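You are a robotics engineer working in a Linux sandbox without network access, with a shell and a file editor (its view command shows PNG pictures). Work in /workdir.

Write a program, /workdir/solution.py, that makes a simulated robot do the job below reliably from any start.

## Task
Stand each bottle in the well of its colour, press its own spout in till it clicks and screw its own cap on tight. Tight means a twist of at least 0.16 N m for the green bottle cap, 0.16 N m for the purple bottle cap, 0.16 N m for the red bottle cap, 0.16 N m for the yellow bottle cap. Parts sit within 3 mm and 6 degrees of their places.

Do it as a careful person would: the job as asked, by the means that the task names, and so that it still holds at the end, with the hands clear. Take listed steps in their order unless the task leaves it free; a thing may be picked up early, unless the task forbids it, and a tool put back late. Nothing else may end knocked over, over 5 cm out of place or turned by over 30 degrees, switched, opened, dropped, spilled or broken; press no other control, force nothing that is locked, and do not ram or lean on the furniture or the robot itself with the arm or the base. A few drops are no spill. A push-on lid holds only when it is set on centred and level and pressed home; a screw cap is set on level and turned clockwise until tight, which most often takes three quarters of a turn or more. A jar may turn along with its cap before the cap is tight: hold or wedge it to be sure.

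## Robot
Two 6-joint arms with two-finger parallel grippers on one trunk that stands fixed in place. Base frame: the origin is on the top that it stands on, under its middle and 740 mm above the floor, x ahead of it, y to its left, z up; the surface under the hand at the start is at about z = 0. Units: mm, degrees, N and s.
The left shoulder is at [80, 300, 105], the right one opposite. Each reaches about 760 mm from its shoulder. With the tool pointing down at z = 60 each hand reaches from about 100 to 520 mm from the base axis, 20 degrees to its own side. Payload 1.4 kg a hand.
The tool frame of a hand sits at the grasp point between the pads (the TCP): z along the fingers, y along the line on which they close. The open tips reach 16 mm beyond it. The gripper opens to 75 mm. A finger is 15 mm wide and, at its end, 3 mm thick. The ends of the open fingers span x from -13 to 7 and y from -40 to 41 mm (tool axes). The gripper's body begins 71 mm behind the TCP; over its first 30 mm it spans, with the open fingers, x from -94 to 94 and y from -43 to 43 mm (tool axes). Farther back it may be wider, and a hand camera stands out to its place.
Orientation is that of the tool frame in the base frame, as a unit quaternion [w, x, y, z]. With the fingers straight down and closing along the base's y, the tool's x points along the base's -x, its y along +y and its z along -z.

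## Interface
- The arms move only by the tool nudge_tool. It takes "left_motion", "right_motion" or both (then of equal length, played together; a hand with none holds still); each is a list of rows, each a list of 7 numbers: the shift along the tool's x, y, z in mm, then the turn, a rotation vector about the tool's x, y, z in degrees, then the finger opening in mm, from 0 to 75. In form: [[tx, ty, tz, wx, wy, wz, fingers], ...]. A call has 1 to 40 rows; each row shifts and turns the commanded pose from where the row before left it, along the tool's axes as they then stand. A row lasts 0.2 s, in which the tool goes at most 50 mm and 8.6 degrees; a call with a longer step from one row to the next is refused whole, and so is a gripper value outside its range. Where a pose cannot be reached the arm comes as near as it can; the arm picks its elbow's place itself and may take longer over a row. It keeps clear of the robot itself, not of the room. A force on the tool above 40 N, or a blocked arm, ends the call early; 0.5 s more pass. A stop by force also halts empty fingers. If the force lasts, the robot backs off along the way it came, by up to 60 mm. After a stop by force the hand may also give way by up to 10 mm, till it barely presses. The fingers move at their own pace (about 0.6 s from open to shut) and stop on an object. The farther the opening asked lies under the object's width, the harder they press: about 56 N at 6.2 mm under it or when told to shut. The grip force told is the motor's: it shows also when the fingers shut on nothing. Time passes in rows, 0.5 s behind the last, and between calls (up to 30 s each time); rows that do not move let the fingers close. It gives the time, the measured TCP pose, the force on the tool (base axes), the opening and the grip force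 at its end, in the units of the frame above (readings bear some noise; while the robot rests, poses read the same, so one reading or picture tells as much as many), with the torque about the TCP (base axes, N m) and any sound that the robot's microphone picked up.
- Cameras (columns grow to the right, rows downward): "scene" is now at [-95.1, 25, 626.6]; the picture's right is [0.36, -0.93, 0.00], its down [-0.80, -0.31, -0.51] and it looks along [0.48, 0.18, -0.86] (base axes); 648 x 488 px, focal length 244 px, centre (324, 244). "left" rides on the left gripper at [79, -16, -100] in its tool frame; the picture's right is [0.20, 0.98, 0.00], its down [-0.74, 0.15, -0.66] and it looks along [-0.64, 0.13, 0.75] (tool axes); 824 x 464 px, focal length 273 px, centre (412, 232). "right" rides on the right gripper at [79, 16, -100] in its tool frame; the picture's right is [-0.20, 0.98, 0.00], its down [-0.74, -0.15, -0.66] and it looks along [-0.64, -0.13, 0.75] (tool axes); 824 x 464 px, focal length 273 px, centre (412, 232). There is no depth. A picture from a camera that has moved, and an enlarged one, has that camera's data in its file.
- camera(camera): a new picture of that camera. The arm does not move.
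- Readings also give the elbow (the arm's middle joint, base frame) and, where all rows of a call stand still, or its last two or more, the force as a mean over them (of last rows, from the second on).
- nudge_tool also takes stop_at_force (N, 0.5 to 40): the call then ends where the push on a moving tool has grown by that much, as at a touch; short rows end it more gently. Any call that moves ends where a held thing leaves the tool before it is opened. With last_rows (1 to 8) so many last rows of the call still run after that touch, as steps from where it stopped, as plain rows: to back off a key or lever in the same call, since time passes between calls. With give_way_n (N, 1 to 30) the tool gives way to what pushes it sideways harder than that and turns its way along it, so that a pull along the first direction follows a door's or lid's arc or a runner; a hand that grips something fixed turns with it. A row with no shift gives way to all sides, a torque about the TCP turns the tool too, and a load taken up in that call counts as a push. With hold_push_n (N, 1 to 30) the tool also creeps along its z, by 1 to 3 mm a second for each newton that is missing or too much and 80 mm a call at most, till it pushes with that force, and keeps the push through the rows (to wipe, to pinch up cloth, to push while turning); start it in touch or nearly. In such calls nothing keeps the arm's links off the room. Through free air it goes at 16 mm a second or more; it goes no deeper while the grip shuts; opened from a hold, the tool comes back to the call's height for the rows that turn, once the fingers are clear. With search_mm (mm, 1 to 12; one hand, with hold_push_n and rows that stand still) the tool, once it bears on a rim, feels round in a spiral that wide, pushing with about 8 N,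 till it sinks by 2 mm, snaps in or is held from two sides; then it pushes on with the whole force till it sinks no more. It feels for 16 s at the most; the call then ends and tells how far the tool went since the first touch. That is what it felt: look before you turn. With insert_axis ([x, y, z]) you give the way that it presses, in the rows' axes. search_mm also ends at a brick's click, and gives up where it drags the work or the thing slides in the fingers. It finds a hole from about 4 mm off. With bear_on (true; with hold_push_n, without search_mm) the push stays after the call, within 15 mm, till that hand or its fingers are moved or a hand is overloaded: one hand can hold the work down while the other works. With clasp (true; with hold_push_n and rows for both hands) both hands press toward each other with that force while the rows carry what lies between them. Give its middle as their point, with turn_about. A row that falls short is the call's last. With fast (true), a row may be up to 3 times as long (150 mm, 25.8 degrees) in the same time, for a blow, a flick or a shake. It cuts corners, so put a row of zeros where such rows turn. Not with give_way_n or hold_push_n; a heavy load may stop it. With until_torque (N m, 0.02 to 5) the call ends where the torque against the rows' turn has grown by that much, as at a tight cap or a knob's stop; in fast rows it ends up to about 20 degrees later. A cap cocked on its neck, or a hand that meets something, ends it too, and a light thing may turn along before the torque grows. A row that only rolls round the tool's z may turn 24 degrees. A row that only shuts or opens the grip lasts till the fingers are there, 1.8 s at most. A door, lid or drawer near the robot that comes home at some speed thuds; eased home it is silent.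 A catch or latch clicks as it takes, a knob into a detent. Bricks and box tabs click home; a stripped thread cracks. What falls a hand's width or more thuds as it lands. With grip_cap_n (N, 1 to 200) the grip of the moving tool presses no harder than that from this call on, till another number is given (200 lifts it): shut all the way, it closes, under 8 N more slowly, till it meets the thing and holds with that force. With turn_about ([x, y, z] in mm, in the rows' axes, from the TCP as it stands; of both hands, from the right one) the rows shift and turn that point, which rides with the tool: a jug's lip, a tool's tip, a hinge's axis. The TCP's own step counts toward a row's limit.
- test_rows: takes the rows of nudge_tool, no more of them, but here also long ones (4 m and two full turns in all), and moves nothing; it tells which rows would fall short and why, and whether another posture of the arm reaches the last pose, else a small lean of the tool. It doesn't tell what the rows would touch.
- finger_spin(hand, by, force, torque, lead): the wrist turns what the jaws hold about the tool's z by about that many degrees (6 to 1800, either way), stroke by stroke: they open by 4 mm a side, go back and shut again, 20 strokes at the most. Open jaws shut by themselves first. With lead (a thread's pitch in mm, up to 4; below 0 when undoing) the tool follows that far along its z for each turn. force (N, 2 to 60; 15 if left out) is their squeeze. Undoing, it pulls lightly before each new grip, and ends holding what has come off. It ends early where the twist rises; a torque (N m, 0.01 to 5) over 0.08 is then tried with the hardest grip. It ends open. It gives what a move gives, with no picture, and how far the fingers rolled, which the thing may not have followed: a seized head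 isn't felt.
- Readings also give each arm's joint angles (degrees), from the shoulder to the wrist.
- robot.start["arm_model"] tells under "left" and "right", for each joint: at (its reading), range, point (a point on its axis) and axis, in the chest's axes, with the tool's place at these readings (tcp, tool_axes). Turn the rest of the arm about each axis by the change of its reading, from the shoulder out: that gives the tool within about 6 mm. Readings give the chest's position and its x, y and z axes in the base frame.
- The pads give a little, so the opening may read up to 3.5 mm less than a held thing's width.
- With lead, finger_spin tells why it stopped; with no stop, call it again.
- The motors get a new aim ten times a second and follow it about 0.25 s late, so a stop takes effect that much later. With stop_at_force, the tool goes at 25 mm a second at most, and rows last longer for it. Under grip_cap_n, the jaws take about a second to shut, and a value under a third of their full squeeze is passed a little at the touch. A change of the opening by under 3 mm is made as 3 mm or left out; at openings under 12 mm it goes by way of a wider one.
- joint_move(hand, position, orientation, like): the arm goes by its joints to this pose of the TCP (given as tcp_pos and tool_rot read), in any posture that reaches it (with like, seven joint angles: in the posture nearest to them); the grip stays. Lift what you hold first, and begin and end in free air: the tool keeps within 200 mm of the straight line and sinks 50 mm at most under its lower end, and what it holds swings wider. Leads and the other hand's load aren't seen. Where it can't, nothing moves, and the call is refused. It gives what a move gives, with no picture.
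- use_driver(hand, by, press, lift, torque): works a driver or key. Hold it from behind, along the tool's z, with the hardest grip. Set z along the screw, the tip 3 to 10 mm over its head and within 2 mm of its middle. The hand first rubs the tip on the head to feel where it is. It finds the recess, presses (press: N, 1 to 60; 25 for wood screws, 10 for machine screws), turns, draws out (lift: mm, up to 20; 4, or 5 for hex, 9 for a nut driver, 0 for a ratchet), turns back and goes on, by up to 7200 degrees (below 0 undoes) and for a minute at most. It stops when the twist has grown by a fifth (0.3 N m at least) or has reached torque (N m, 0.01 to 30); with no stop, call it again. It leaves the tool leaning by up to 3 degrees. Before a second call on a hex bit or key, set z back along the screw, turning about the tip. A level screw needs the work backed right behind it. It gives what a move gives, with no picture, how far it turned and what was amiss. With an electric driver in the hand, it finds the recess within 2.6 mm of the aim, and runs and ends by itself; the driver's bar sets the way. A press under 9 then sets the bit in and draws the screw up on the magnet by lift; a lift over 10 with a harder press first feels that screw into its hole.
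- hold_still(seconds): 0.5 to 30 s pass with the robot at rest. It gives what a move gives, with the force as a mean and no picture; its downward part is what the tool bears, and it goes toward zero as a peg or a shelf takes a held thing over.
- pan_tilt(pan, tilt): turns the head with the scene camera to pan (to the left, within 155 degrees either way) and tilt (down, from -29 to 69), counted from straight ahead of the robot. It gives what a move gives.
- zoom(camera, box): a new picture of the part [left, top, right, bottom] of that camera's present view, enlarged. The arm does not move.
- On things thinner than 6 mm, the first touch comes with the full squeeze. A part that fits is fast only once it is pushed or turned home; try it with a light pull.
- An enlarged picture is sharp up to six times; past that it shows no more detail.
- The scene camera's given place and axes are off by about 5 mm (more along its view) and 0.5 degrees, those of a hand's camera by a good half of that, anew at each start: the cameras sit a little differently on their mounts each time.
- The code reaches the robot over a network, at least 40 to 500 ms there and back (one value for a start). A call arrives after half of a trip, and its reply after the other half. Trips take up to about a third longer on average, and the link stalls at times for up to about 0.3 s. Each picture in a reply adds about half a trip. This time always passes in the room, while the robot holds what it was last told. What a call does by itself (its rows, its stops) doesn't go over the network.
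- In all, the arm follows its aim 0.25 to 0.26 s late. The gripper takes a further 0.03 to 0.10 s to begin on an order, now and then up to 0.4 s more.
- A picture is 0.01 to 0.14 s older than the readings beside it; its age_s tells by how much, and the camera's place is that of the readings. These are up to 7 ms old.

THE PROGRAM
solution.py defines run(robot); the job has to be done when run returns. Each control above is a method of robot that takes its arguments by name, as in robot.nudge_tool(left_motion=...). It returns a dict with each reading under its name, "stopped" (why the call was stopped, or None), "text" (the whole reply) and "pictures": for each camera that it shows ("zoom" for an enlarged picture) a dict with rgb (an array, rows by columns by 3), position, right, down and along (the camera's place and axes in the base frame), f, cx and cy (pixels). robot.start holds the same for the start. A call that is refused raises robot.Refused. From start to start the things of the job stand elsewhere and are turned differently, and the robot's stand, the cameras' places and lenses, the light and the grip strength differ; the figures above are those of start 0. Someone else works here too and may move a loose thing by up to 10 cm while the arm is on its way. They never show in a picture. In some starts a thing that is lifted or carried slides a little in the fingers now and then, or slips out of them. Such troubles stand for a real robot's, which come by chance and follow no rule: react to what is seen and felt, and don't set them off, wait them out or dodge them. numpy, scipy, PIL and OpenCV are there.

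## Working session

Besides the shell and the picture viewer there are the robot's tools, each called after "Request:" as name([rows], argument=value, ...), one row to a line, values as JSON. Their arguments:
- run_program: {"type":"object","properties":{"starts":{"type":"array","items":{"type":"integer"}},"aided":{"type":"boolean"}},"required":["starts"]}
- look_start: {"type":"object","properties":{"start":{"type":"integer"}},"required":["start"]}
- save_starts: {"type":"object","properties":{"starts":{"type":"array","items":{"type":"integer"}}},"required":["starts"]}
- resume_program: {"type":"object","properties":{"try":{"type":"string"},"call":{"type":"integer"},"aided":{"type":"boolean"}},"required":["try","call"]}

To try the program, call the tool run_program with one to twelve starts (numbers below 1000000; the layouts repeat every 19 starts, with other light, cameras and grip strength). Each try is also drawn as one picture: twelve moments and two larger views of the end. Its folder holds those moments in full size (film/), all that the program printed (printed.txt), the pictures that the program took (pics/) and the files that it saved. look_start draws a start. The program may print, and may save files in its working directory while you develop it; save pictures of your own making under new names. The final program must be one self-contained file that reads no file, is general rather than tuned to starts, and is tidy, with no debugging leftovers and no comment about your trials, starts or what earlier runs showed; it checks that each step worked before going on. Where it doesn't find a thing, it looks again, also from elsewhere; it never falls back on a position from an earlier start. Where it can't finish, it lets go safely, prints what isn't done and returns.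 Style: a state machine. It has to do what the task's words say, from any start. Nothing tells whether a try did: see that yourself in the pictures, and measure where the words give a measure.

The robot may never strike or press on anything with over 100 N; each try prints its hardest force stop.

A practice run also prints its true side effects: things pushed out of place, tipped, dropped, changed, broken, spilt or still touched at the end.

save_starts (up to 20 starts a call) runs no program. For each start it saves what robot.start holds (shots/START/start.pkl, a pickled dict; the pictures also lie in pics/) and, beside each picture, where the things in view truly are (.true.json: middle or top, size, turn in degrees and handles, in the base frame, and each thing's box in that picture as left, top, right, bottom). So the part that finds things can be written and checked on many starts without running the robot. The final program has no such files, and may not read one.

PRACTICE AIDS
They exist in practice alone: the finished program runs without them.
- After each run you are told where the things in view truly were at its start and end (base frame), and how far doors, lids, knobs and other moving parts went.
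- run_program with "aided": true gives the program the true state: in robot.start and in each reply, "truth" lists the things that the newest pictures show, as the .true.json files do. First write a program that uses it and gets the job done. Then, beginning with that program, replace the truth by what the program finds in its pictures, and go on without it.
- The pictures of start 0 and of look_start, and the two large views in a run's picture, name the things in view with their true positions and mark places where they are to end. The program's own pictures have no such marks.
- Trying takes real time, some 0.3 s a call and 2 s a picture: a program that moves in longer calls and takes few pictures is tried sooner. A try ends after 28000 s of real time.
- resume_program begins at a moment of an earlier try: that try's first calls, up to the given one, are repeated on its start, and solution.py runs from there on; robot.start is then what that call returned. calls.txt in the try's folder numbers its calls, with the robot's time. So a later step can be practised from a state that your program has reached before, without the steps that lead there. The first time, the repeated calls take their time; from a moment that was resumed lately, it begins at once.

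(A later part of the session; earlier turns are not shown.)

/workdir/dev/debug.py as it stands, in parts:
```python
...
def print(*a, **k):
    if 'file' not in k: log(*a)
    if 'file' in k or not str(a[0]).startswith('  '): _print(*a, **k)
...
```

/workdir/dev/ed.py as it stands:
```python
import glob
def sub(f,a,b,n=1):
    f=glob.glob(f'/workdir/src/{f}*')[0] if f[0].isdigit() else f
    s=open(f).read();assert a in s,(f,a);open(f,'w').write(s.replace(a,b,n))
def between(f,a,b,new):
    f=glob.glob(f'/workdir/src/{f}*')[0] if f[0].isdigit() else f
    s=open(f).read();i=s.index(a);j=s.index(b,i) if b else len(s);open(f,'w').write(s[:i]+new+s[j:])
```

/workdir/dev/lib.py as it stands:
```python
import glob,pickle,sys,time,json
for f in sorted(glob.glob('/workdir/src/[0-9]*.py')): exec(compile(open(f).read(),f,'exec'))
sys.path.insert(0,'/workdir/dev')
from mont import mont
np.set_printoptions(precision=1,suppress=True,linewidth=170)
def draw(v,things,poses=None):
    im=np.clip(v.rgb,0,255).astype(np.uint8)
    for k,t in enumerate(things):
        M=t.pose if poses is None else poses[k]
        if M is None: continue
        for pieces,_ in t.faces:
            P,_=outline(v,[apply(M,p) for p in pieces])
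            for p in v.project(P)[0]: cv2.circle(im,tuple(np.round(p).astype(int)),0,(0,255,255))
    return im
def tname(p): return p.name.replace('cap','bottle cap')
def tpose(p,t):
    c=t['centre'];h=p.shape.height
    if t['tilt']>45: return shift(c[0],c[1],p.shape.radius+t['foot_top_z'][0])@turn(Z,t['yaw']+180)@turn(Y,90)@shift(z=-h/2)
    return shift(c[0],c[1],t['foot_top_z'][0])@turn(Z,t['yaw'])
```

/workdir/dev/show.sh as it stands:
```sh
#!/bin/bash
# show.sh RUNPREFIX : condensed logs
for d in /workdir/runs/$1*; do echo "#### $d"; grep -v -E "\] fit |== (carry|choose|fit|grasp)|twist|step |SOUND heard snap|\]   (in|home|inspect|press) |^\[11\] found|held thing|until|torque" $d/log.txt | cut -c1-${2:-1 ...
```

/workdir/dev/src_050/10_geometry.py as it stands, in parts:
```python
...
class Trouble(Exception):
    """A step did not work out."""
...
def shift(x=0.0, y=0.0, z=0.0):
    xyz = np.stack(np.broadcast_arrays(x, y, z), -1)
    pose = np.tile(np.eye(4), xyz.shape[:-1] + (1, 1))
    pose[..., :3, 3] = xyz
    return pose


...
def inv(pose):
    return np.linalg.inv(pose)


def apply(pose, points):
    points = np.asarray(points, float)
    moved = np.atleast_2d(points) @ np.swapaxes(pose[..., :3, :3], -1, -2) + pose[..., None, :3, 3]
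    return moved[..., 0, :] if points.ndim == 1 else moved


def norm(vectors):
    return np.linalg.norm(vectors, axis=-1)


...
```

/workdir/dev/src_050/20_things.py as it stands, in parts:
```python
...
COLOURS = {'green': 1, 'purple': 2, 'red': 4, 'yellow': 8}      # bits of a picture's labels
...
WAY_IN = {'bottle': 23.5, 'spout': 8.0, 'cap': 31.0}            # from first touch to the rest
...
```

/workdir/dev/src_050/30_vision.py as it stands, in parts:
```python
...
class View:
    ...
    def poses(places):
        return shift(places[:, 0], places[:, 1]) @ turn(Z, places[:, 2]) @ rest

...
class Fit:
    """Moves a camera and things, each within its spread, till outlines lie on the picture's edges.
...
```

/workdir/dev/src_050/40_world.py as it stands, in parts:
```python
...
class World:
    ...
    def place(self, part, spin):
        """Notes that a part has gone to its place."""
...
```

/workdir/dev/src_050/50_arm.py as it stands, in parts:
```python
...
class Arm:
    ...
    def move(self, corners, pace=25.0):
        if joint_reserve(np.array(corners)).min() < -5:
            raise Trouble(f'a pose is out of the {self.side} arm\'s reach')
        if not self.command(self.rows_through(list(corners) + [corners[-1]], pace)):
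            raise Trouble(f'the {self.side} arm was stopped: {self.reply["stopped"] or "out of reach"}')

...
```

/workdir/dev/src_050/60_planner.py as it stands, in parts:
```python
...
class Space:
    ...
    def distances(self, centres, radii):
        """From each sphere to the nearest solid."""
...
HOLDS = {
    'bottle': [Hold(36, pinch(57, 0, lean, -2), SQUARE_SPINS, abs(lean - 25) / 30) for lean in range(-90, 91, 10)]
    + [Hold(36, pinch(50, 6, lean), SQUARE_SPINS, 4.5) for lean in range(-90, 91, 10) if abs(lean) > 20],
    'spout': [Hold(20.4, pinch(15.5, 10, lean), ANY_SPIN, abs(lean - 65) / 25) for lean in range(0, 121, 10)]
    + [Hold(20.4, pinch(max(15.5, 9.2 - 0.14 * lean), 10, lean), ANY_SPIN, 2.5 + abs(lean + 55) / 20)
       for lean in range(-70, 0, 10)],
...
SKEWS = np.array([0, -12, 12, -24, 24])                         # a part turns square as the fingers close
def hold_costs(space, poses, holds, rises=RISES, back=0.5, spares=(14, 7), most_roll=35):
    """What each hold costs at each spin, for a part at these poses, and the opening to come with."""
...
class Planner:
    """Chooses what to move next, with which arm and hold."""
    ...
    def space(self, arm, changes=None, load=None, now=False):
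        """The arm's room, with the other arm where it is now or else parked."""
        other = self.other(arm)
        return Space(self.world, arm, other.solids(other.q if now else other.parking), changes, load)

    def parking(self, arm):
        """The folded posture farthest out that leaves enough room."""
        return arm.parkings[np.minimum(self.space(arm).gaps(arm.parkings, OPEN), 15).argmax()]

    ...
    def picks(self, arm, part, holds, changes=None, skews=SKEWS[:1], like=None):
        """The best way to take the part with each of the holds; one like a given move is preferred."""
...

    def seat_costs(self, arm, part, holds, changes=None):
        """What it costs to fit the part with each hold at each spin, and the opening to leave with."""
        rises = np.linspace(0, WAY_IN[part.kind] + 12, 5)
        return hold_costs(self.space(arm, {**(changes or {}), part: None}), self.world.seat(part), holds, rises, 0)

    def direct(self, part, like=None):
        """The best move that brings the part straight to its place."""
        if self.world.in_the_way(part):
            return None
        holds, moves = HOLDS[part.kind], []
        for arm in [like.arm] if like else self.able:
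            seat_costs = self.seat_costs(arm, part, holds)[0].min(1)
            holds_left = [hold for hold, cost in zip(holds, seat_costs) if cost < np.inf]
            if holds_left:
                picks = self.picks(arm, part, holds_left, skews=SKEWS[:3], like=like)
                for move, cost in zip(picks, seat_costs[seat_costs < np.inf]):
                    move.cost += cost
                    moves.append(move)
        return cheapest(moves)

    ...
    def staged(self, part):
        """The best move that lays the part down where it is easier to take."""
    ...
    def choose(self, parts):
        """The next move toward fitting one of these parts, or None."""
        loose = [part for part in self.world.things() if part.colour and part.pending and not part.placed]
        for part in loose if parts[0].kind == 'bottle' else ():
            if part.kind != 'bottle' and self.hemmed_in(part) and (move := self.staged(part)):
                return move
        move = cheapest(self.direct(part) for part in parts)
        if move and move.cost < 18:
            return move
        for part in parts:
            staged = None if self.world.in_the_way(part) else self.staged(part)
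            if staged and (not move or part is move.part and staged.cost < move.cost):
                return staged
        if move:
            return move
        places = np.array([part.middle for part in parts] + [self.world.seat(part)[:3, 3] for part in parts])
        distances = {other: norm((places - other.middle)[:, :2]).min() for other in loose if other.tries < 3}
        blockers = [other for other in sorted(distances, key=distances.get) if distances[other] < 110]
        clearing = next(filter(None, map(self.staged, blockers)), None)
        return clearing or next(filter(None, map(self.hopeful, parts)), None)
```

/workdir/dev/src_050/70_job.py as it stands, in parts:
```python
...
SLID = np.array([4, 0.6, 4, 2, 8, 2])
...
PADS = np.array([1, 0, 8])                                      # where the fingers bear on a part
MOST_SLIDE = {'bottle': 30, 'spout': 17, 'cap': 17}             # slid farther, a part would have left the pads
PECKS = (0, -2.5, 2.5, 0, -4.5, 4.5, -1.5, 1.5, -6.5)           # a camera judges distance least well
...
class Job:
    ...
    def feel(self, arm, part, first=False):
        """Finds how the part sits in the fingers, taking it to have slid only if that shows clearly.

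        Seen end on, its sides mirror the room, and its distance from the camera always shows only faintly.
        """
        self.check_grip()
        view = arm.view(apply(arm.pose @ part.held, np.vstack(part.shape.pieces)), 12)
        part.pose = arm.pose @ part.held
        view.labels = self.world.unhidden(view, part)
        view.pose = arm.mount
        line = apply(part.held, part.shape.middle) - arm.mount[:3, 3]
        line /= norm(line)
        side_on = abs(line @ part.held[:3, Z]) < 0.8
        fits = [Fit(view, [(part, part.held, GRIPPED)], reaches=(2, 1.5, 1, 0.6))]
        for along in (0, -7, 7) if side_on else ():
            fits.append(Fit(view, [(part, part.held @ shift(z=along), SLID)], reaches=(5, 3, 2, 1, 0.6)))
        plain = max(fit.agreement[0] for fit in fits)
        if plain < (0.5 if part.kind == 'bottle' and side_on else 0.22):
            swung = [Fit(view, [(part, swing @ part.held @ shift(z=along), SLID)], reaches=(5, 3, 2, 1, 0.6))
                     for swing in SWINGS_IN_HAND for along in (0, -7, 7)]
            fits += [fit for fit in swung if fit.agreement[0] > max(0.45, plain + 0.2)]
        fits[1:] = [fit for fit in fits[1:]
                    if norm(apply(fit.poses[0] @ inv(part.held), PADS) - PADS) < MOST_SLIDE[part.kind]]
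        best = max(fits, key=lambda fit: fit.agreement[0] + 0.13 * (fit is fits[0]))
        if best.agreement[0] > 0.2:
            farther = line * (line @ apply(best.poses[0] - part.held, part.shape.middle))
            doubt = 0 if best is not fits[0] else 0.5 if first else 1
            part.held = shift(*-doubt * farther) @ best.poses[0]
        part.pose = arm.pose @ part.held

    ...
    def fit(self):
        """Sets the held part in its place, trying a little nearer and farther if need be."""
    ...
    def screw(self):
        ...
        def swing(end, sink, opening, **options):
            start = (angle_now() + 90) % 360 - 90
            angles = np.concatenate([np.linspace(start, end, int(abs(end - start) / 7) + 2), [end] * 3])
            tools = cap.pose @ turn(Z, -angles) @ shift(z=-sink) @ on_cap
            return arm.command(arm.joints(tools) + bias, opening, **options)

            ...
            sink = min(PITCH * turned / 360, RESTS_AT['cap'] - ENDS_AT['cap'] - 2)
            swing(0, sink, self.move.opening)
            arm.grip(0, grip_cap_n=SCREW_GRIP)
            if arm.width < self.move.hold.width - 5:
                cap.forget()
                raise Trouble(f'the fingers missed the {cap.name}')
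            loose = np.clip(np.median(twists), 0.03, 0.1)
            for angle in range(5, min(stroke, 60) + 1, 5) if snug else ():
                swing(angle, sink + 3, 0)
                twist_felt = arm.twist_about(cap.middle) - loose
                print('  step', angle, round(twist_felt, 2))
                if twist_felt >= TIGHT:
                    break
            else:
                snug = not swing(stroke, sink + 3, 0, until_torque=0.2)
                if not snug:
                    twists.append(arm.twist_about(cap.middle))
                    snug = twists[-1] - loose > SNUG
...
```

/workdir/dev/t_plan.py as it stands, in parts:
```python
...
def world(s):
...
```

View /workdir/v/m.png

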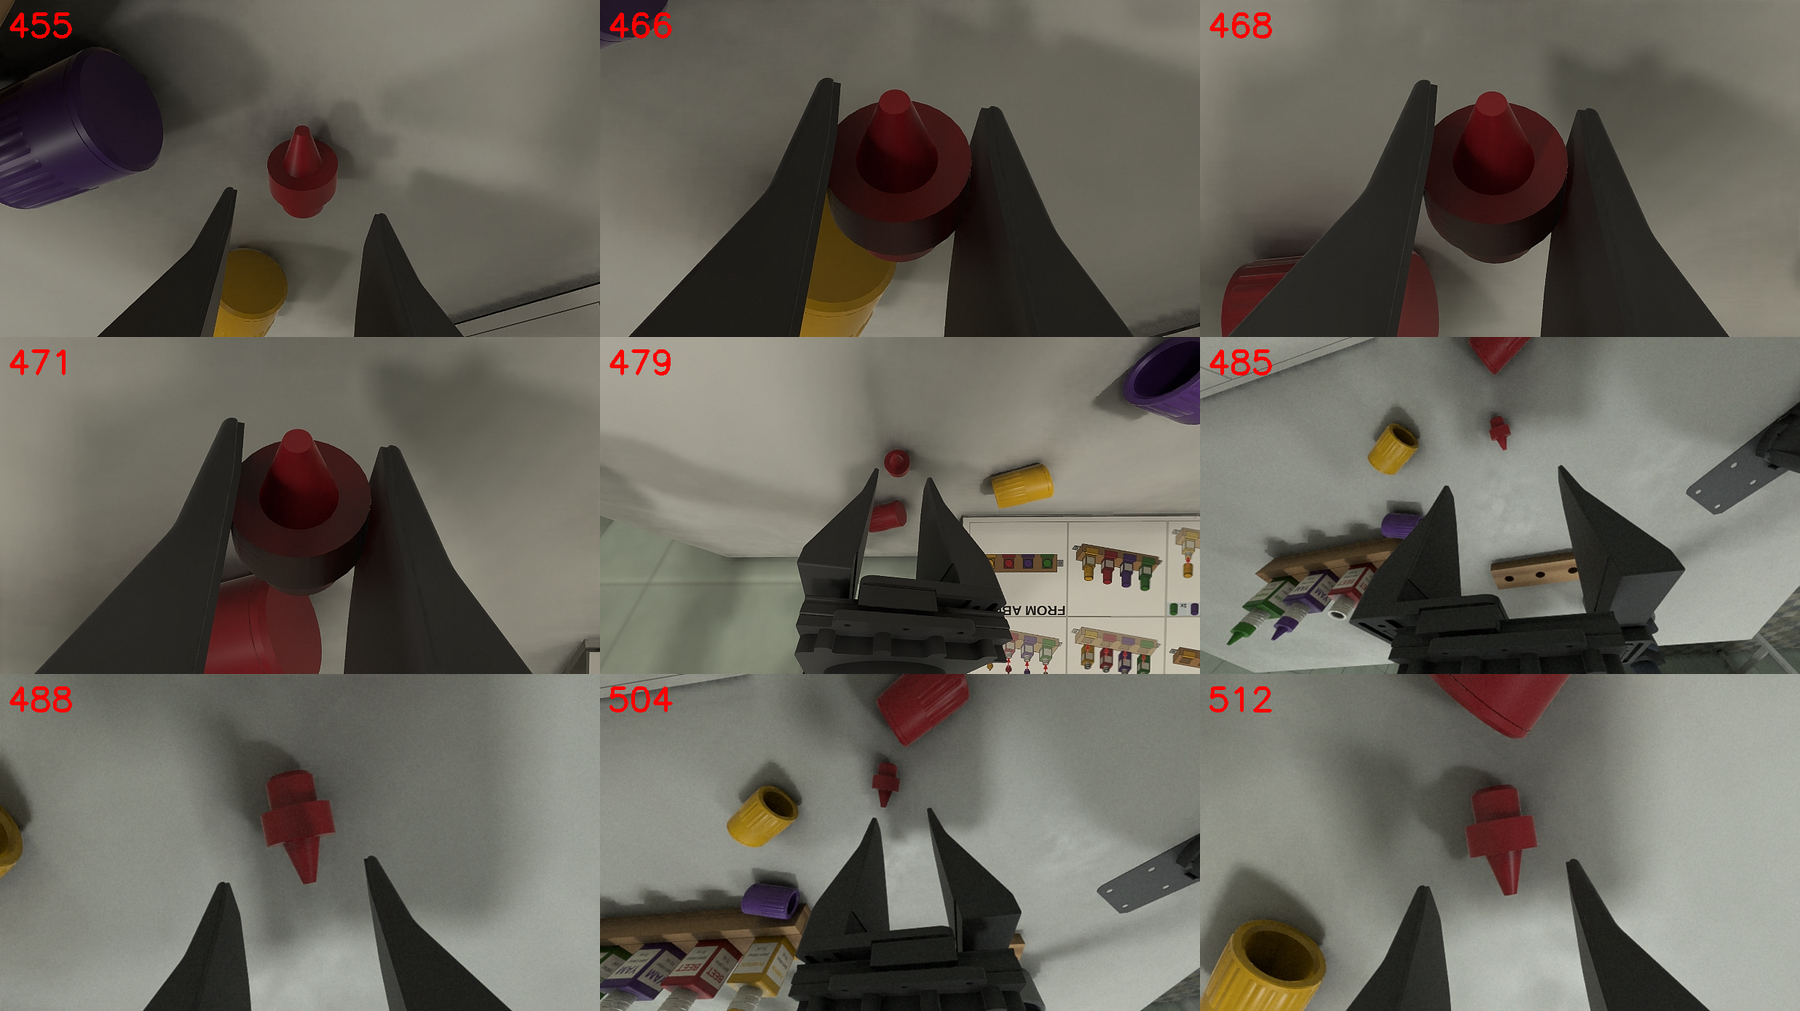

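```bash
cd /workdir && cat > /tmp/e5.py <<'E'
exec(open('dev/ed.py').read())
sub('70',"MOST_SLIDE = {'bottle': 30,","MOST_SLIDE = {'bottle': 33,")
sub('70',"""        view = arm.view(apply(arm.pose @ part.held, np.vstack(part.shape.pieces)), 12)
""","""        most = MOST_SLIDE[part.kind]
        view = arm.view(apply(arm.pose @ part.held, np.vstack(part.shape.pieces)), 0.7 * most)
""")
sub('70',"""        for along in (0, -7, 7) if side_on else ():
            fits.append(Fit(view, [(part, part.held @ shift(z=along), SLID)], reaches=(5, 3, 2, 1, 0.6)))
""","""        for along in range(7, 7 - most, -7) if side_on else ():
            fits.append(Fit(view, [(part, part.held @ shift(z=along), SLID)], reaches=(5, 3, 2, 1, 0.6)))
""")
sub('70',"""        fits[1:] = [fit for fit in fits[1:]
                    if norm(apply(fit.poses[0] @ inv(part.held), PADS) - PADS) < MOST_SLIDE[part.kind]]
""","""        fits[1:] = [fit for fit in fits[1:] if norm(apply(fit.poses[0] @ inv(part.held), PADS) - PADS) < most]
""")
sub('70',"""                swing(angle, sink + 3, 0)
                twist_felt""","""                if not swing(angle, sink + 3, 0):
                    raise Trouble(f'the turning of the {cap.name} was stopped')
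                twist_felt""")
between('60',"    def seat_costs(","    def direct(",'''    def seat_costs(self, arm, part, holds, changes=None):
        """What it costs to fit the part with each hold at each spin, and the opening to leave with.

        It costs more where another bottle hides the place from the hand's camera.
        """
        changes, seat = {**(changes or {}), part: None}, self.world.seat(part)
        rises = np.linspace(0, WAY_IN[part.kind] + 12, 5)
        costs, openings = hold_costs(self.space(arm, changes), seat, holds, rises, 0)
        mouth = shift(z=WAY_IN[part.kind]) @ seat
        cameras = mouth @ np.array([hold.tools for hold in holds]) @ arm.mount
        sight_lines = np.linspace(cameras[..., :3, 3], mouth[:3, 3], 9)[1:-2]
        around = self.space(arm, {**changes, self.world.parts['bottle', part.colour]: None, self.world.rack: None})
        return costs + 4 * (around.distances(sight_lines, 6).min(0) < 0), openings

''')
E
python /tmp/e5.py && python build.py && python -c "print(list(range(7,7-33,-7)),list(range(7,7-17,-7)))" && timeout 560 python dev/t_seq.py 1 2 3 4 5 6 7 8 9 10
```

```text
[7, 0, -7, -14, -21] [7, 0, -7]
1 30s ysL18s rbL2 pbL2 ybL2 gbL3 ysR4 psL6!640 gsR8 rsL17k gcL2 rcR3 ycR3 pcL11!414
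2 21s gbL2 pbR2 rbR3 ybR3 gsR7 ysR7 psR8 rsR12s rsL5 gcR8 pcR14k rcR11s rcR3 ycR14s ycR3
3 18s pbL2 rbL2 gbL2 ybL5 ysR4 rsR5 gsL14sk gsL4 psL8s psL4 pcR3 ycL4 gcL5 rcL5
4 10s rbL2 gbL2 pbL3 ybL14s?135 ybR2 psR4 gsL5 rsL9!543 ysL8s ysR4 ycR3 pcL3 gcL7k rcL7
5 19s pbR2 ybL2 gbL2 rbL2 psR5 rsL5 gsL15s gsL4 ysR9s ysL5 rcR4 ycR4 gcL5 pcR5
6 7s rbL2 ybL2 pbL2 gbL2 ysR4 psR5 rsL8 gsL11k!441 gcL5 pcR5 rcR6 ycR6
7 11s pbL2 gbL2 rbL3 ybL8s?205 ybL2 rsR5 psR6 ysL8 gsL9s gsL4 rcL3 gcL5 pcR6k ycR8k!567
8 27s psR9s gbR2 pbL2 rbR2 ybR4 psL4 ysL8k gsL11s gsL4 rsR10s rsL5 gcR4 ycR5 pcR6k rcR10s rcL2
9 13s gbL2 ybL2 rbL3 pbL4 psL4 ysL11 gsR9s gsL4 rsL8s rsL4 ycR4 rcR5 gcL3 pcL6!1048
10 12s ybL2 rbL2 gbL2 pbL3 psL5 rsL8 ysL9 gsL8s gsL4 rcR3 ycR3 gcL3 pcR9s pcL3
```

```bash
cd /workdir && cat > /tmp/a.py <<'E'
exec(open('dev/t_plan.py').read().split("if __name__")[0])
w,arms=world(1);pl=Planner(w,arms)
for a in arms: a.calibrated=True;a.parking=pl.parking(a)
for c in COLOURS: w.place(w.parts['bottle',c],np.eye(4))
for c in ('green','purple','yellow'): w.place(w.parts['spout',c],np.eye(4))
p=w.parts['spout','red'];H=HOLDS['spout']
for a in arms:
    sc=pl.seat_costs(a,p,H)[0].min(1);pk=pl.picks(a,p,H,skews=SKEWS[:3])
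    print(a.side);print(' seat',sc.round(1));print(' pick',np.array([m.cost for m in pk]).round(1))
m=pl.staged(p);print(m.cost,m.arm.side)
E
python /tmp/a.py; grep -E "== approach" runs/051_start172/log.txt
```

```text
left
 seat [ 4.1  2.8  2.8  2.9  3.   3.   3.1  3.2  3.   inf  inf  inf  inf 10.2  4.4  3.9  3.8  3.6  3.5  3.6]
 pick [inf inf inf inf inf inf inf inf inf 6.8 inf inf inf 7.2 inf inf inf inf inf inf]
right
 seat [inf inf inf 3.  3.  3.1 3.1 3.3 3.7 inf inf inf inf 4.4 4.  4.2 inf inf inf inf]
 pick [inf inf inf inf inf inf inf inf inf inf 3.1 3.1 3.5 inf inf inf inf inf inf inf]
9.140074947452728 right
[44] == approach yellow spout right stage cost 16.6 w10 o17.0 pitch 75 t=0 cpu=29
[81] == approach purple bottle left  cost 2.1 w36 o50.0 pitch 70 t=0 cpu=37
[124] == approach red bottle left  cost 2.1 w36 o50.0 pitch 70 t=0 cpu=42
[167] == approach yellow bottle left  cost 2.4 w36 o50.0 pitch 70 t=0 cpu=47
[211] == approach green bottle left  cost 2.6 w36 o50.0 pitch 50 t=0 cpu=52
[257] == approach yellow spout left  cost 4.5 w20.4 o34.4 pitch 40 t=0 cpu=54
[314] == approach purple spout left  cost 6.4 w20.4 o34.4 pitch 80 t=0 cpu=57
[321] == approach green spout right  cost 8.0 w20.4 o27.4 pitch 80 t=0 cpu=58
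[390] == approach purple spout right  cost 8.5 w20.4 o36.4 pitch 60 t=0 cpu=60
[458] == approach red spout right stage cost 8.5 w20.4 o34.4 pitch 80 t=0 cpu=65
[490] == approach red spout right  cost 4.5 w20.4 o34.4 pitch 70 t=0 cpu=69
[551] == approach green cap left  cost 2.4 w32 o46.0 pitch 60 t=0 cpu=72
[662] == approach red cap right  cost 2.6 w32 o46.0 pitch 70 t=0 cpu=75
[756] == approach yellow cap right  cost 3.2 w32 o46.0 pitch 90 t=0 cpu=78
[860] == approach purple cap left  cost 12.0 w32 o39.0 pitch 80 t=0 cpu=80
[868] == approach purple cap right stage cost 11.0 w44 o58.0 pitch 70 t=0 cpu=89
[900] == approach purple cap right  cost 2.5 w32 o46.0 pitch 60 t=0 cpu=94
```

```bash
cd /workdir && python - <<'E'
exec(open('dev/ed.py').read())
sub('60',"if move and move.cost < 18:","if move and move.cost < 13:")
E
python build.py; rm -rf runs/00* runs/01* runs/02*; du -sh runs; ls runs | head -3
```

```text
9.7G	runs
030_start38
030_start40
030_start42
```

Request:
run_program(starts=[181,183,184,188,189,190,191,192,193,194,196,197])

```text
start 181: the program ran to its end; ended at 1746 s after 906 calls; force stops 0; side effects: none; picture: runs/052_start181/film.png
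truly, at the start (base frame, mm): green bottle middle [620.0, 364.0, 44.0], turned 163.0 degrees; purple bottle middle [639.0, 194.0, 44.0], turned 137.0 degrees; red bottle middle [529.0, 61.0, 44.0], turned 83.0 degrees; yellow bottle middle [398.0, 288.0, 44.0], turned -106.0 degrees; green spout middle [157.0, -150.0, 11.0], turned 45.0 degrees; green bottle cap middle [398.0, -4.0, 16.0], turned 41.0 degrees; purple spout middle [148.0, 128.0, 11.0], turned 17.0 degrees; purple bottle cap middle [39.0, -138.0, 16.0], turned 52.0 degrees; red spout middle [317.0, 228.0, 11.0], turned 10.0 degrees; red bottle cap middle [240.0, -152.0, 16.0], turned 107.0 degrees; yellow spout middle [490.0, 130.0, 11.0], turned -26.0 degrees; yellow bottle cap middle [395.0, -169.0, 16.0], turned 97.0 degrees; bottle leaflet middle [688.0, -28.0, 133.0], turned -134.0 degrees; spout board middle [140.0, -13.0, 8.0], turned -135.0 degrees
truly, at the end (base frame, mm): green bottle middle [492.0, 226.0, 52.0], turned 132.0 degrees; purple bottle middle [441.0, 175.0, 52.0], turned 132.0 degrees; red bottle middle [390.0, 124.0, 52.0], turned 42.0 degrees; yellow bottle middle [339.0, 74.0, 52.0], turned -138.0 degrees; green bottle cap middle [492.0, 226.0, 101.0], turned 162.0 degrees; purple bottle cap middle [441.0, 175.0, 101.0], turned 159.0 degrees; red bottle cap middle [390.0, 124.0, 101.0], turned -126.0 degrees; yellow bottle cap middle [339.0, 74.0, 101.0], turned -124.0 degrees
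All bottles are in their wells, spouts in and caps tight.
calls 906 done gb pb rb yb gc pc rc yc gs ps rs ys

start 183: the program ran to its end; ended at 1843 s after 918 calls; force stops 0; side effects: none; picture: runs/052_start183/film.png
truly, at the start (base frame, mm): green bottle middle [615.0, 175.0, 44.0], turned 4.0 degrees; purple bottle middle [641.0, 244.0, 44.0], turned 10.0 degrees; red bottle middle [310.0, 143.0, 44.0], turned -157.0 degrees; yellow bottle middle [529.0, 427.0, 44.0], turned 108.0 degrees; green spout middle [225.0, -144.0, 11.0], turned -55.0 degrees; green bottle cap middle [446.0, -21.0, 16.0], turned -145.0 degrees; purple spout middle [253.0, -225.0, 11.0], turned -128.0 degrees; purple bottle cap middle [93.0, 133.0, 16.0], turned -135.0 degrees; red spout middle [230.0, -46.0, 11.0], turned -176.0 degrees; red bottle cap middle [315.0, -66.0, 16.0], turned 76.0 degrees; yellow spout middle [178.0, 110.0, 11.0], turned 95.0 degrees; yellow bottle cap middle [408.0, -80.0, 16.0], turned 128.0 degrees; spout board middle [105.0, -48.0, 8.0], turned -135.0 degrees; bottle leaflet middle [601.0, -123.0, 133.0], turned -129.0 degrees
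truly, at the end (base frame, mm): green bottle middle [457.0, 191.0, 52.0], turned -48.0 degrees; purple bottle middle [406.0, 140.0, 52.0], turned -47.0 degrees; red bottle middle [355.0, 89.0, 52.0], turned -138.0 degrees; yellow bottle middle [304.0, 38.0, 52.0], turned 43.0 degrees; green bottle cap middle [457.0, 191.0, 101.0], turned 162.0 degrees; purple bottle cap middle [406.0, 140.0, 101.0], turned 133.0 degrees; red bottle cap middle [355.0, 89.0, 101.0], turned -79.0 degrees; yellow bottle cap middle [304.0, 38.0, 101.0], turned -121.0 degrees
All bottles are in their wells, spouts in and caps tight.
calls 918 done gb pb rb yb gc pc rc yc gs ps rs ys

start 184: the program ran to its end; ended at 1788 s after 950 calls; force stops 0; side effects: none; picture: runs/052_start184/film.png
truly, at the start (base frame, mm): green bottle middle [567.0, 125.0, 44.0], turned 50.0 degrees; purple bottle middle [619.0, 86.0, 44.0], turned -44.0 degrees; red bottle middle [355.0, 255.0, 44.0], turned 75.0 degrees; yellow bottle middle [457.0, 355.0, 44.0], turned 121.0 degrees; green spout middle [370.0, 25.0, 11.0], turned 179.0 degrees; green bottle cap middle [267.0, 266.0, 16.0], turned -85.0 degrees; purple spout middle [290.0, -73.0, 11.0], turned -154.0 degrees; purple bottle cap middle [348.0, -130.0, 16.0], turned -57.0 degrees; red spout middle [90.0, -141.0, 11.0], turned 107.0 degrees; red bottle cap middle [359.0, -232.0, 16.0], turned -41.0 degrees; yellow spout middle [229.0, 317.0, 11.0], turned 45.0 degrees; yellow bottle cap middle [527.0, 59.0, 16.0], turned 25.0 degrees; spout board middle [175.0, 23.0, 8.0], turned -135.0 degrees
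truly, at the end (base frame, mm): green bottle middle [528.0, 262.0, 52.0], turned 42.0 degrees; purple bottle middle [477.0, 211.0, 52.0], turned -47.0 degrees; red bottle middle [426.0, 160.0, 52.0], turned 42.0 degrees; yellow bottle middle [375.0, 109.0, 52.0], turned 43.0 degrees; green bottle cap middle [528.0, 262.0, 101.0], turned 177.0 degrees; purple bottle cap middle [477.0, 211.0, 101.0], turned -151.0 degrees; red bottle cap middle [426.0, 160.0, 101.0], turned -135.0 degrees; yellow bottle cap middle [375.0, 109.0, 101.0], turned -62.0 degrees
All bottles are in their wells, spouts in and caps tight.
calls 950 done gb pb rb yb gc pc rc yc gs ps rs ys

start 188: the program ran to its end; ended at 1699 s after 829 calls; force stops 0; side effects: none; picture: runs/052_start188/film.png
truly, at the start (base frame, mm): green bottle middle [605.0, 400.0, 44.0], turned -162.0 degrees; purple bottle middle [330.0, 209.0, 44.0], turned 27.0 degrees; red bottle middle [433.0, 344.0, 44.0], turned -28.0 degrees; yellow bottle middle [313.0, 279.0, 44.0], turned 64.0 degrees; green spout middle [404.0, -107.0, 11.0], turned -69.0 degrees; green bottle cap middle [367.0, -156.0, 16.0], turned -123.0 degrees; purple spout middle [328.0, -106.0, 11.0], turned -29.0 degrees; purple bottle cap middle [260.0, -77.0, 16.0], turned 73.0 degrees; red spout middle [183.0, -148.0, 11.0], turned -94.0 degrees; red bottle cap middle [242.0, 228.0, 16.0], turned 69.0 degrees; yellow spout middle [545.0, 31.0, 11.0], turned -73.0 degrees; yellow bottle cap middle [438.0, 5.0, 16.0], turned 120.0 degrees; bottle leaflet middle [676.0, -45.0, 133.0], turned -139.0 degrees; spout board middle [140.0, -13.0, 8.0], turned -135.0 degrees
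truly, at the end (base frame, mm): green bottle middle [492.0, 226.0, 52.0], turned 132.0 degrees; purple bottle middle [441.0, 175.0, 52.0], turned 42.0 degrees; red bottle middle [391.0, 124.0, 52.0], turned -47.0 degrees; yellow bottle middle [339.0, 74.0, 52.0], turned 43.0 degrees; green bottle cap middle [492.0, 226.0, 101.0], turned 162.0 degrees; purple bottle cap middle [441.0, 175.0, 101.0], turned 163.0 degrees; red bottle cap middle [391.0, 124.0, 101.0], turned 164.0 degrees; yellow bottle cap middle [339.0, 74.0, 101.0], turned -137.0 degrees
All bottles are in their wells, spouts in and caps tight.
calls 829 done gb pb rb yb gc pc rc yc gs ps rs ys

start 189: the program ran to its end; ended at 1734 s after 889 calls; force stops 0; side effects: none; picture: runs/052_start189/film.png
truly, at the start (base frame, mm): green bottle middle [521.0, 347.0, 44.0], turned -99.0 degrees; purple bottle middle [678.0, 196.0, 44.0], turned -168.0 degrees; red bottle middle [445.0, 267.0, 44.0], turned -168.0 degrees; yellow bottle middle [349.0, 330.0, 44.0], turned 122.0 degrees; green spout middle [273.0, 295.0, 11.0], turned -175.0 degrees; green bottle cap middle [138.0, -121.0, 16.0], turned -83.0 degrees; purple spout middle [285.0, -3.0, 11.0], turned -38.0 degrees; purple bottle cap middle [346.0, -74.0, 16.0], turned -67.0 degrees; red spout middle [252.0, 181.0, 11.0], turned -13.0 degrees; red bottle cap middle [488.0, 102.0, 16.0], turned 161.0 degrees; yellow spout middle [170.0, 143.0, 11.0], turned -1.0 degrees; yellow bottle cap middle [471.0, 19.0, 16.0], turned 95.0 degrees; spout board middle [175.0, 23.0, 8.0], turned -135.0 degrees; bottle leaflet middle [703.0, -14.0, 133.0], turned -127.0 degrees
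truly, at the end (base frame, mm): green bottle middle [528.0, 262.0, 52.0], turned -138.0 degrees; purple bottle middle [477.0, 211.0, 52.0], turned 132.0 degrees; red bottle middle [426.0, 160.0, 52.0], turned 133.0 degrees; yellow bottle middle [375.0, 109.0, 52.0], turned 42.0 degrees; green bottle cap middle [528.0, 262.0, 101.0], turned 69.0 degrees; purple bottle cap middle [477.0, 211.0, 101.0], turned -152.0 degrees; red bottle cap middle [426.0, 160.0, 101.0], turned 163.0 degrees; yellow bottle cap middle [375.0, 109.0, 101.0], turned 162.0 degrees
All bottles are in their wells, spouts in and caps tight.
calls 889 done gb pb rb yb gc pc rc yc gs ps rs ys

start 190: the program ran to its end; ended at 1704 s after 921 calls; force stops 0; side effects: none; picture: runs/052_start190/film.png
truly, at the start (base frame, mm): green bottle middle [603.0, 465.0, 44.0], turned 75.0 degrees; purple bottle middle [599.0, 290.0, 44.0], turned -133.0 degrees; red bottle middle [306.0, 174.0, 44.0], turned 180.0 degrees; yellow bottle middle [714.0, 129.0, 44.0], turned -63.0 degrees; green spout middle [423.0, 56.0, 11.0], turned -80.0 degrees; green bottle cap middle [482.0, 36.0, 16.0], turned 28.0 degrees; purple spout middle [455.0, 103.0, 11.0], turned 150.0 degrees; purple bottle cap middle [585.0, 119.0, 16.0], turned -50.0 degrees; red spout middle [364.0, 3.0, 11.0], turned -162.0 degrees; red bottle cap middle [239.0, 224.0, 16.0], turned 122.0 degrees; yellow spout middle [262.0, -6.0, 11.0], turned 135.0 degrees; yellow bottle cap middle [204.0, -147.0, 16.0], turned -46.0 degrees; bottle leaflet middle [557.0, -139.0, 133.0], turned -129.0 degrees; spout board middle [140.0, -13.0, 8.0], turned -135.0 degrees
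truly, at the end (base frame, mm): green bottle middle [492.0, 226.0, 52.0], turned 42.0 degrees; purple bottle middle [441.0, 175.0, 52.0], turned -138.0 degrees; red bottle middle [390.0, 124.0, 52.0], turned 133.0 degrees; yellow bottle middle [339.0, 74.0, 52.0], turned -137.0 degrees; green bottle cap middle [492.0, 226.0, 101.0], turned 162.0 degrees; purple bottle cap middle [441.0, 175.0, 101.0], turned -93.0 degrees; red bottle cap middle [390.0, 124.0, 101.0], turned 127.0 degrees; yellow bottle cap middle [339.0, 74.0, 101.0], turned -137.0 degrees
All bottles are in their wells, spouts in and caps tight.
calls 921 done gb pb rb yb gc pc rc yc gs ps rs ys

start 191: the program ran to its end; ended at 1601 s after 837 calls; force stops 0; side effects: none; picture: runs/052_start191/film.png
truly, at the start (base frame, mm): green bottle middle [642.0, 331.0, 44.0], turned -105.0 degrees; purple bottle middle [497.0, 57.0, 44.0], turned 44.0 degrees; red bottle middle [495.0, 347.0, 44.0], turned 28.0 degrees; yellow bottle middle [366.0, 192.0, 44.0], turned 108.0 degrees; green spout middle [280.0, 144.0, 11.0], turned -3.0 degrees; green bottle cap middle [250.0, 200.0, 16.0], turned -116.0 degrees; purple spout middle [258.0, -192.0, 11.0], turned -5.0 degrees; purple bottle cap middle [371.0, 23.0, 16.0], turned -153.0 degrees; red spout middle [436.0, 7.0, 11.0], turned -89.0 degrees; red bottle cap middle [359.0, -212.0, 16.0], turned -107.0 degrees; yellow spout middle [335.0, 66.0, 24.0], turned 168.0 degrees; yellow bottle cap middle [410.0, -74.0, 16.0], turned -106.0 degrees; bottle leaflet middle [670.0, -80.0, 133.0], turned -136.0 degrees; spout board middle [140.0, -13.0, 8.0], turned -135.0 degrees
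truly, at the end (base frame, mm): green bottle middle [492.0, 227.0, 52.0], turned -137.0 degrees; purple bottle middle [441.0, 175.0, 52.0], turned 42.0 degrees; red bottle middle [390.0, 124.0, 52.0], turned -48.0 degrees; yellow bottle middle [418.0, 331.0, 44.0], turned 180.0 degrees; green bottle cap middle [492.0, 227.0, 101.0], turned 151.0 degrees; purple bottle cap middle [441.0, 175.0, 101.0], turned 177.0 degrees; red bottle cap middle [390.0, 124.0, 101.0], turned -144.0 degrees; yellow spout middle [335.0, 66.0, 24.0], turned 168.0 degrees; yellow bottle cap middle [410.0, -74.0, 16.0], turned -106.0 degrees
choose: no way to take the yellow bottle
choose: no way to take the yellow bottle
choose: no way to take the yellow bottle
choose: no way to take the yellow bottle
choose: no way to take the yellow bottle
Not done: yellow bottle, yellow cap, yellow spout
calls 837 done gb pb rb gc pc rc gs ps rs

start 192: the program ran to its end; ended at 1791 s after 928 calls; force stops 0; side effects: none; picture: runs/052_start192/film.png
truly, at the start (base frame, mm): green bottle middle [202.0, -108.0, 44.0], turned 128.0 degrees; purple bottle middle [169.0, 34.0, 44.0], turned -168.0 degrees; red bottle middle [410.0, -373.0, 44.0], turned -10.0 degrees; yellow bottle middle [241.0, -323.0, 44.0], turned 63.0 degrees; green spout middle [552.0, -340.0, 11.0], turned 57.0 degrees; green bottle cap middle [397.0, -148.0, 16.0], turned 56.0 degrees; purple spout middle [687.0, -335.0, 11.0], turned 21.0 degrees; purple bottle cap middle [472.0, -174.0, 16.0], turned 59.0 degrees; red spout middle [736.0, -425.0, 11.0], turned 11.0 degrees; red bottle cap middle [679.0, -492.0, 16.0], turned -88.0 degrees; yellow spout middle [465.0, -589.0, 11.0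], turned -44.0 degrees; yellow bottle cap middle [734.0, -569.0, 16.0], turned 146.0 degrees; spout board middle [543.0, -532.0, 8.0], turned -45.0 degrees; bottle leaflet middle [584.0, -19.0, 133.0], turned -39.0 degrees
truly, at the end (base frame, mm): green bottle middle [304.0, -180.0, 52.0], turned 132.0 degrees; purple bottle middle [355.0, -230.0, 52.0], turned 133.0 degrees; red bottle middle [406.0, -281.0, 52.0], turned 42.0 degrees; yellow bottle middle [457.0, -332.0, 52.0], turned 42.0 degrees; green bottle cap middle [304.0, -180.0, 101.0], turned 154.0 degrees; purple spout middle [355.0, -230.0, 102.0], turned 142.0 degrees; purple bottle cap middle [355.0, -230.0, 101.0], turned 166.0 degrees; red spout middle [406.0, -281.0, 102.0], turned 99.0 degrees; red bottle cap middle [406.0, -281.0, 101.0], turned -108.0 degrees; yellow spout middle [457.0, -332.0, 102.0], turned -122.0 degrees; yellow bottle cap middle [457.0, -332.0, 101.0], turned -141.0 degrees; spout board middle [543.0, -532.0, 8.0], turned -45.0 degrees
All bottles are in their wells, spouts in and caps tight.
calls 928 done gb pb rb yb gc pc rc yc gs ps rs ys

start 193: the program ran to its end; ended at 1955 s after 944 calls; force stops 0; side effects: none; picture: runs/052_start193/film.png
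truly, at the start (base frame, mm): green bottle middle [310.0, 334.0, 44.0], turned -74.0 degrees; purple bottle middle [559.0, 164.0, 44.0], turned -25.0 degrees; red bottle middle [534.0, 397.0, 44.0], turned -136.0 degrees; yellow bottle middle [696.0, 376.0, 44.0], turned -126.0 degrees; green spout middle [349.0, 149.0, 11.0], turned -124.0 degrees; green bottle cap middle [197.0, -58.0, 16.0], turned -105.0 degrees; purple spout middle [97.0, -103.0, 11.0], turned 61.0 degrees; purple bottle cap middle [357.0, -13.0, 16.0], turned 112.0 degrees; red spout middle [201.0, -191.0, 11.0], turned -63.0 degrees; red bottle cap middle [256.0, 213.0, 16.0], turned 16.0 degrees; yellow spout middle [246.0, -106.0, 11.0], turned 147.0 degrees; yellow bottle cap middle [277.0, -2.0, 16.0], turned 59.0 degrees; spout board middle [175.0, 23.0, 8.0], turned -135.0 degrees; bottle leaflet middle [736.0, 10.0, 133.0], turned -131.0 degrees
truly, at the end (base frame, mm): green bottle middle [528.0, 262.0, 52.0], turned -137.0 degrees; purple bottle middle [477.0, 211.0, 52.0], turned -48.0 degrees; red bottle middle [426.0, 160.0, 52.0], turned 132.0 degrees; yellow bottle middle [375.0, 109.0, 52.0], turned -137.0 degrees; green bottle cap middle [528.0, 262.0, 101.0], turned 103.0 degrees; purple bottle cap middle [477.0, 211.0, 101.0], turned -153.0 degrees; red bottle cap middle [426.0, 160.0, 101.0], turned 147.0 degrees; yellow bottle cap middle [375.0, 109.0, 101.0], turned 103.0 degrees
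All bottles are in their wells, spouts in and caps tight.
calls 944 done gb pb rb yb gc pc rc yc gs ps rs ys

start 194: the program ran to its end; ended at 1653 s after 801 calls; force stops 0; side effects: none; picture: runs/052_start194/film.png
truly, at the start (base frame, mm): green bottle middle [294.0, 461.0, 44.0], turned 31.0 degrees; purple bottle middle [659.0, 442.0, 44.0], turned -116.0 degrees; red bottle middle [363.0, 351.0, 44.0], turned 180.0 degrees; green spout middle [297.0, 141.0, 11.0], turned -116.0 degrees; green bottle cap middle [560.0, 96.0, 16.0], turned 51.0 degrees; purple spout middle [324.0, -50.0, 11.0], turned -56.0 degrees; purple bottle cap middle [264.0, 241.0, 16.0], turned 139.0 degrees; red spout middle [492.0, 9.0, 11.0], turned -106.0 degrees; red bottle cap middle [359.0, 249.0, 16.0], turned 14.0 degrees; yellow spout middle [509.0, 365.0, 11.0], turned -144.0 degrees; yellow bottle cap middle [237.0, -170.0, 16.0], turned -142.0 degrees; spout board middle [175.0, 23.0, 8.0], turned -135.0 degrees; bottle leaflet middle [675.0, -52.0, 133.0], turned -141.0 degrees
truly, at the end (base frame, mm): green bottle middle [528.0, 262.0, 52.0], turned -48.0 degrees; purple bottle middle [476.0, 211.0, 52.0], turned -137.0 degrees; red bottle middle [426.0, 160.0, 52.0], turned 133.0 degrees; yellow bottle middle [865.0, 444.0, 18.0], turned 76.0 degrees; green bottle cap middle [528.0, 262.0, 101.0], turned 140.0 degrees; purple bottle cap middle [476.0, 211.0, 101.0], turned 133.0 degrees; red bottle cap middle [426.0, 160.0, 101.0], turned -136.0 degrees; yellow spout middle [509.0, 365.0, 11.0], turned -144.0 degrees; yellow bottle cap middle [237.0, -170.0, 16.0], turned -142.0 degrees
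grasp: the fingers closed to 0.0 mm on the yellow bottle
choose: no way to take the yellow bottle
choose: no way to take the yellow bottle
choose: no way to take the yellow bottle
choose: no way to take the yellow bottle
choose: no way to take the yellow bottle
choose: no way to take the yellow bottle
Not done: yellow bottle, yellow cap, yellow spout
calls 801 done gb pb rb gc pc rc gs ps rs

start 196: the program ran to its end; ended at 1771 s after 948 calls; force stops 0; side effects: none; picture: runs/052_start196/film.png
truly, at the start (base frame, mm): green bottle middle [322.0, 231.0, 44.0], turned 0.0 degrees; purple bottle middle [478.0, 83.0, 44.0], turned -38.0 degrees; red bottle middle [545.0, 312.0, 44.0], turned 97.0 degrees; yellow bottle middle [409.0, 260.0, 44.0], turned 141.0 degrees; green spout middle [300.0, -222.0, 11.0], turned 7.0 degrees; green bottle cap middle [389.0, 27.0, 16.0], turned -162.0 degrees; purple spout middle [219.0, -102.0, 11.0], turned 131.0 degrees; purple bottle cap middle [429.0, -47.0, 16.0], turned -40.0 degrees; red spout middle [292.0, 182.0, 11.0], turned -36.0 degrees; red bottle cap middle [363.0, -82.0, 16.0], turned 87.0 degrees; yellow spout middle [52.0, 86.0, 11.0], turned -175.0 degrees; yellow bottle cap middle [232.0, -184.0, 16.0], turned 7.0 degrees; bottle leaflet middle [567.0, -130.0, 133.0], turned -134.0 degrees; spout board middle [140.0, -13.0, 8.0], turned -135.0 degrees
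truly, at the end (base frame, mm): green bottle middle [492.0, 226.0, 52.0], turned -48.0 degrees; purple bottle middle [441.0, 175.0, 52.0], turned -48.0 degrees; red bottle middle [391.0, 124.0, 52.0], turned 43.0 degrees; yellow bottle middle [339.0, 74.0, 52.0], turned -48.0 degrees; green bottle cap middle [492.0, 226.0, 101.0], turned 162.0 degrees; purple bottle cap middle [441.0, 175.0, 101.0], turned -78.0 degrees; red bottle cap middle [391.0, 124.0, 101.0], turned -62.0 degrees; yellow bottle cap middle [339.0, 74.0, 101.0], turned 162.0 degrees
carry: the left arm was stopped: stopped in row 4 (left hand): the held thing left the tool; the commanded pose is now the measured one
All bottles are in their wells, spouts in and caps tight.
calls 948 done gb pb rb yb gc pc rc yc gs ps rs ys

start 197: the program ran to its end; ended at 1818 s after 914 calls; force stops 0; side effects: none; picture: runs/052_start197/film.png
truly, at the start (base frame, mm): green bottle middle [587.0, 325.0, 44.0], turned 69.0 degrees; purple bottle middle [360.0, 241.0, 44.0], turned -123.0 degrees; red bottle middle [641.0, 183.0, 44.0], turned 118.0 degrees; yellow bottle middle [777.0, 362.0, 44.0], turned 159.0 degrees; green spout middle [286.0, 146.0, 11.0], turned 137.0 degrees; green bottle cap middle [337.0, -7.0, 16.0], turned -116.0 degrees; purple spout middle [268.0, 16.0, 11.0], turned -76.0 degrees; purple bottle cap middle [412.0, 32.0, 16.0], turned 137.0 degrees; red spout middle [318.0, -97.0, 11.0], turned 178.0 degrees; red bottle cap middle [296.0, 315.0, 16.0], turned -169.0 degrees; yellow spout middle [446.0, 348.0, 11.0], turned -18.0 degrees; yellow bottle cap middle [138.0, 108.0, 16.0], turned -62.0 degrees; spout board middle [175.0, 23.0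, 8.0], turned -135.0 degrees; bottle leaflet middle [702.0, -13.0, 133.0], turned -140.0 degrees
truly, at the end (base frame, mm): green bottle middle [528.0, 262.0, 52.0], turned 42.0 degrees; purple bottle middle [477.0, 211.0, 52.0], turned -137.0 degrees; red bottle middle [426.0, 160.0, 52.0], turned 43.0 degrees; yellow bottle middle [375.0, 109.0, 52.0], turned 132.0 degrees; green bottle cap middle [528.0, 262.0, 101.0], turned 163.0 degrees; purple bottle cap middle [477.0, 211.0, 101.0], turned -158.0 degrees; red bottle cap middle [426.0, 160.0, 101.0], turned 163.0 degrees; yellow bottle cap middle [375.0, 109.0, 101.0], turned -127.0 degrees
All bottles are in their wells, spouts in and caps tight.
calls 914 done gb pb rb yb gc pc rc yc gs ps rs ys
```

```bash
cd /workdir; sh dev/show.sh 052_start191 170 | grep -v wiggled | head -50; sh dev/show.sh 052_start194 170 | grep -v wiggled | head -40
```

```text
#### /workdir/runs/052_start191
[0] == fold t=0 cpu=1
[2] == survey t=9 cpu=1
[12] == calibrate t=0 cpu=10
[27] == calibrate t=0 cpu=13
[34] changed yellow spout [315.8  62.   47.5] [317.8  68.3  18.1] dot -0.5 ev 0.00
[43] == approach purple bottle left  cost 2.1 w36 o50.0 pitch 70 t=0 cpu=22
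[86] == approach red bottle left  cost 2.1 w36 o50.0 pitch 70 t=0 cpu=28
[134] == approach green bottle left  cost 2.6 w36 o50.0 pitch 50 t=0 cpu=39
[172] == approach yellow bottle left stage cost 4.7 w36 o50.0 pitch 60 t=0 cpu=48
[189] == lay_down t=356 cpu=50
[204] == approach yellow bottle left stage cost 4.3 w36 o50.0 pitch 60 t=0 cpu=58
[224] == lay_down t=413 cpu=60
[238] == approach yellow bottle left stage cost 4.3 w36 o50.0 pitch 70 t=0 cpu=68
[259] == lay_down t=468 cpu=70
[273] == approach purple cap left stage cost 9.1 w44 o58.0 pitch 85 t=0 cpu=82
[293] == lay_down t=534 cpu=85
[307] == approach green spout left stage cost 9.8 w20.4 o34.4 pitch 60 t=0 cpu=90
[328] == lay_down t=591 cpu=92
[341] choose: no way to take the yellow bottle
[341] == recover t=0 cpu=95
[342] found yellow bottle [414.2 329.5  44. ] tilt 0 ev 0.00
[342] choose: no way to take the yellow bottle
[342] == recover t=0 cpu=98
[343] found yellow bottle [414.2 329.5  44. ] tilt 0 ev 0.00
[343] choose: no way to take the yellow bottle
[343] == recover t=0 cpu=101
[344] found yellow bottle [414.2 329.5  44. ] tilt 0 ev 0.00
[344] choose: no way to take the yellow bottle
[344] == recover t=0 cpu=103
[345] found yellow bottle [414.2 329.5  44. ] tilt 0 ev 0.00
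[345] choose: no way to take the yellow bottle
[345] == recover t=0 cpu=106
[346] found yellow bottle [414.2 329.6  44. ] tilt 0 ev 0.00
[346] == approach green spout right  cost 4.3 w20.4 o34.4 pitch 70 t=0 cpu=107
[390] == press t=0 cpu=108
[416] == approach purple spout left  cost 6.2 w20.4 o34.4 pitch 80 t=0 cpu=109
[461] == press t=0 cpu=111
[482] == approach red spout left  cost 11.2 w20.4 o36.4 pitch 70 t=0 cpu=112
[515] == press t=0 cpu=113
[538] == approach purple cap left  cost 2.5 w32 o46.0 pitch 60 t=0 cpu=114
[581] == screw t=0 cpu=116
[634] == approach green cap left  cost 2.5 w32 o46.0 pitch 60 t=0 cpu=117
[672] == screw t=0 cpu=118
[738] == approach red cap right  cost 2.7 w32 o46.0 pitch 70 t=0 cpu=119
[784] == screw t=0 cpu=120
[788] changed yellow bottle [401.4 308.1  43.9] [413.6 332.1  44. ] dot 1.0 ev 0.00
[837] == report t=1601 cpu=121
[837] Not done: yellow bottle, yellow cap, yellow spout
#### /workdir/runs/052_start194
[0] == fold t=0 cpu=1
[2] == survey t=9 cpu=1
[12] == calibrate t=0 cpu=10
[27] == calibrate t=0 cpu=13
[43] == search t=0 cpu=16
[115] == search t=0 cpu=22
[123] found green bottle [297.  447.7  18. ] tilt 90 ev 0.00
[125] == approach red bottle left  cost 2.1 w36 o50.0 pitch 70 t=0 cpu=23
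[127] changed green bottle [297.  447.7  18. ] [295.5 458.9  44. ] dot 0.0 ev 0.00
[166] == approach green bottle left  cost 2.3 w36 o50.0 pitch 70 t=0 cpu=25
[207] == approach purple bottle left  cost 3.4 w36 o50.0 pitch 40 t=0 cpu=28
[249] == approach yellow bottle left stage cost 18.7 w21.5 o35.5 pitch 3 t=0 cpu=33
[270] grasp: the fingers closed to 0.0 mm on the yellow bottle
[270] == recover t=502 cpu=36
[276] changed yellow bottle [814.1 481.3  44. ] [845.5 478.3  18. ] dot -0.0 ev 0.00
[276] == approach green spout left stage cost 7.3 w20.4 o34.4 pitch 70 t=0 cpu=39
[298] == lay_down t=554 cpu=41
[311] changed yellow bottle [845.5 478.3  18. ] [867.5 443.7  18. ] dot 0.0 ev 0.00
[311] choose: no way to take the yellow bottle
[311] == recover t=0 cpu=42
[312] == search t=0 cpu=42
[322] found yellow bottle [853.7 486.5  18. ] tilt 90 ev 0.00
[324] changed yellow bottle [853.7 486.5  18. ] [867.8 444.1  18. ] dot -0.1 ev 0.00
[324] choose: no way to take the yellow bottle
[324] == recover t=0 cpu=44
[325] == search t=0 cpu=44
[333] found yellow bottle [848.3 458.1  44. ] tilt 0 ev 0.00
[335] changed yellow bottle [848.3 458.1  44. ] [868.  444.2  18. ] dot 0.0 ev 0.00
[335] choose: no way to take the yellow bottle
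[335] == recover t=0 cpu=46
[336] == search t=0 cpu=46
[350] found yellow bottle [868.7 443.   18. ] tilt 90 ev 0.00
[352] choose: no way to take the yellow bottle
[352] == recover t=0 cpu=48
[353] == approach green spout left  cost 4.1 w20.4 o34.4 pitch 70 t=0 cpu=49
[385] found yellow bottle [854.  452.5  18. ] tilt 90 ev 0.00
[385] == press t=0 cpu=50
[402] changed yellow bottle [854.  452.5  18. ] [866.9 444.5  18. ] dot -1.0 ev 0.00
[402] choose: no way to take the yellow bottle
```

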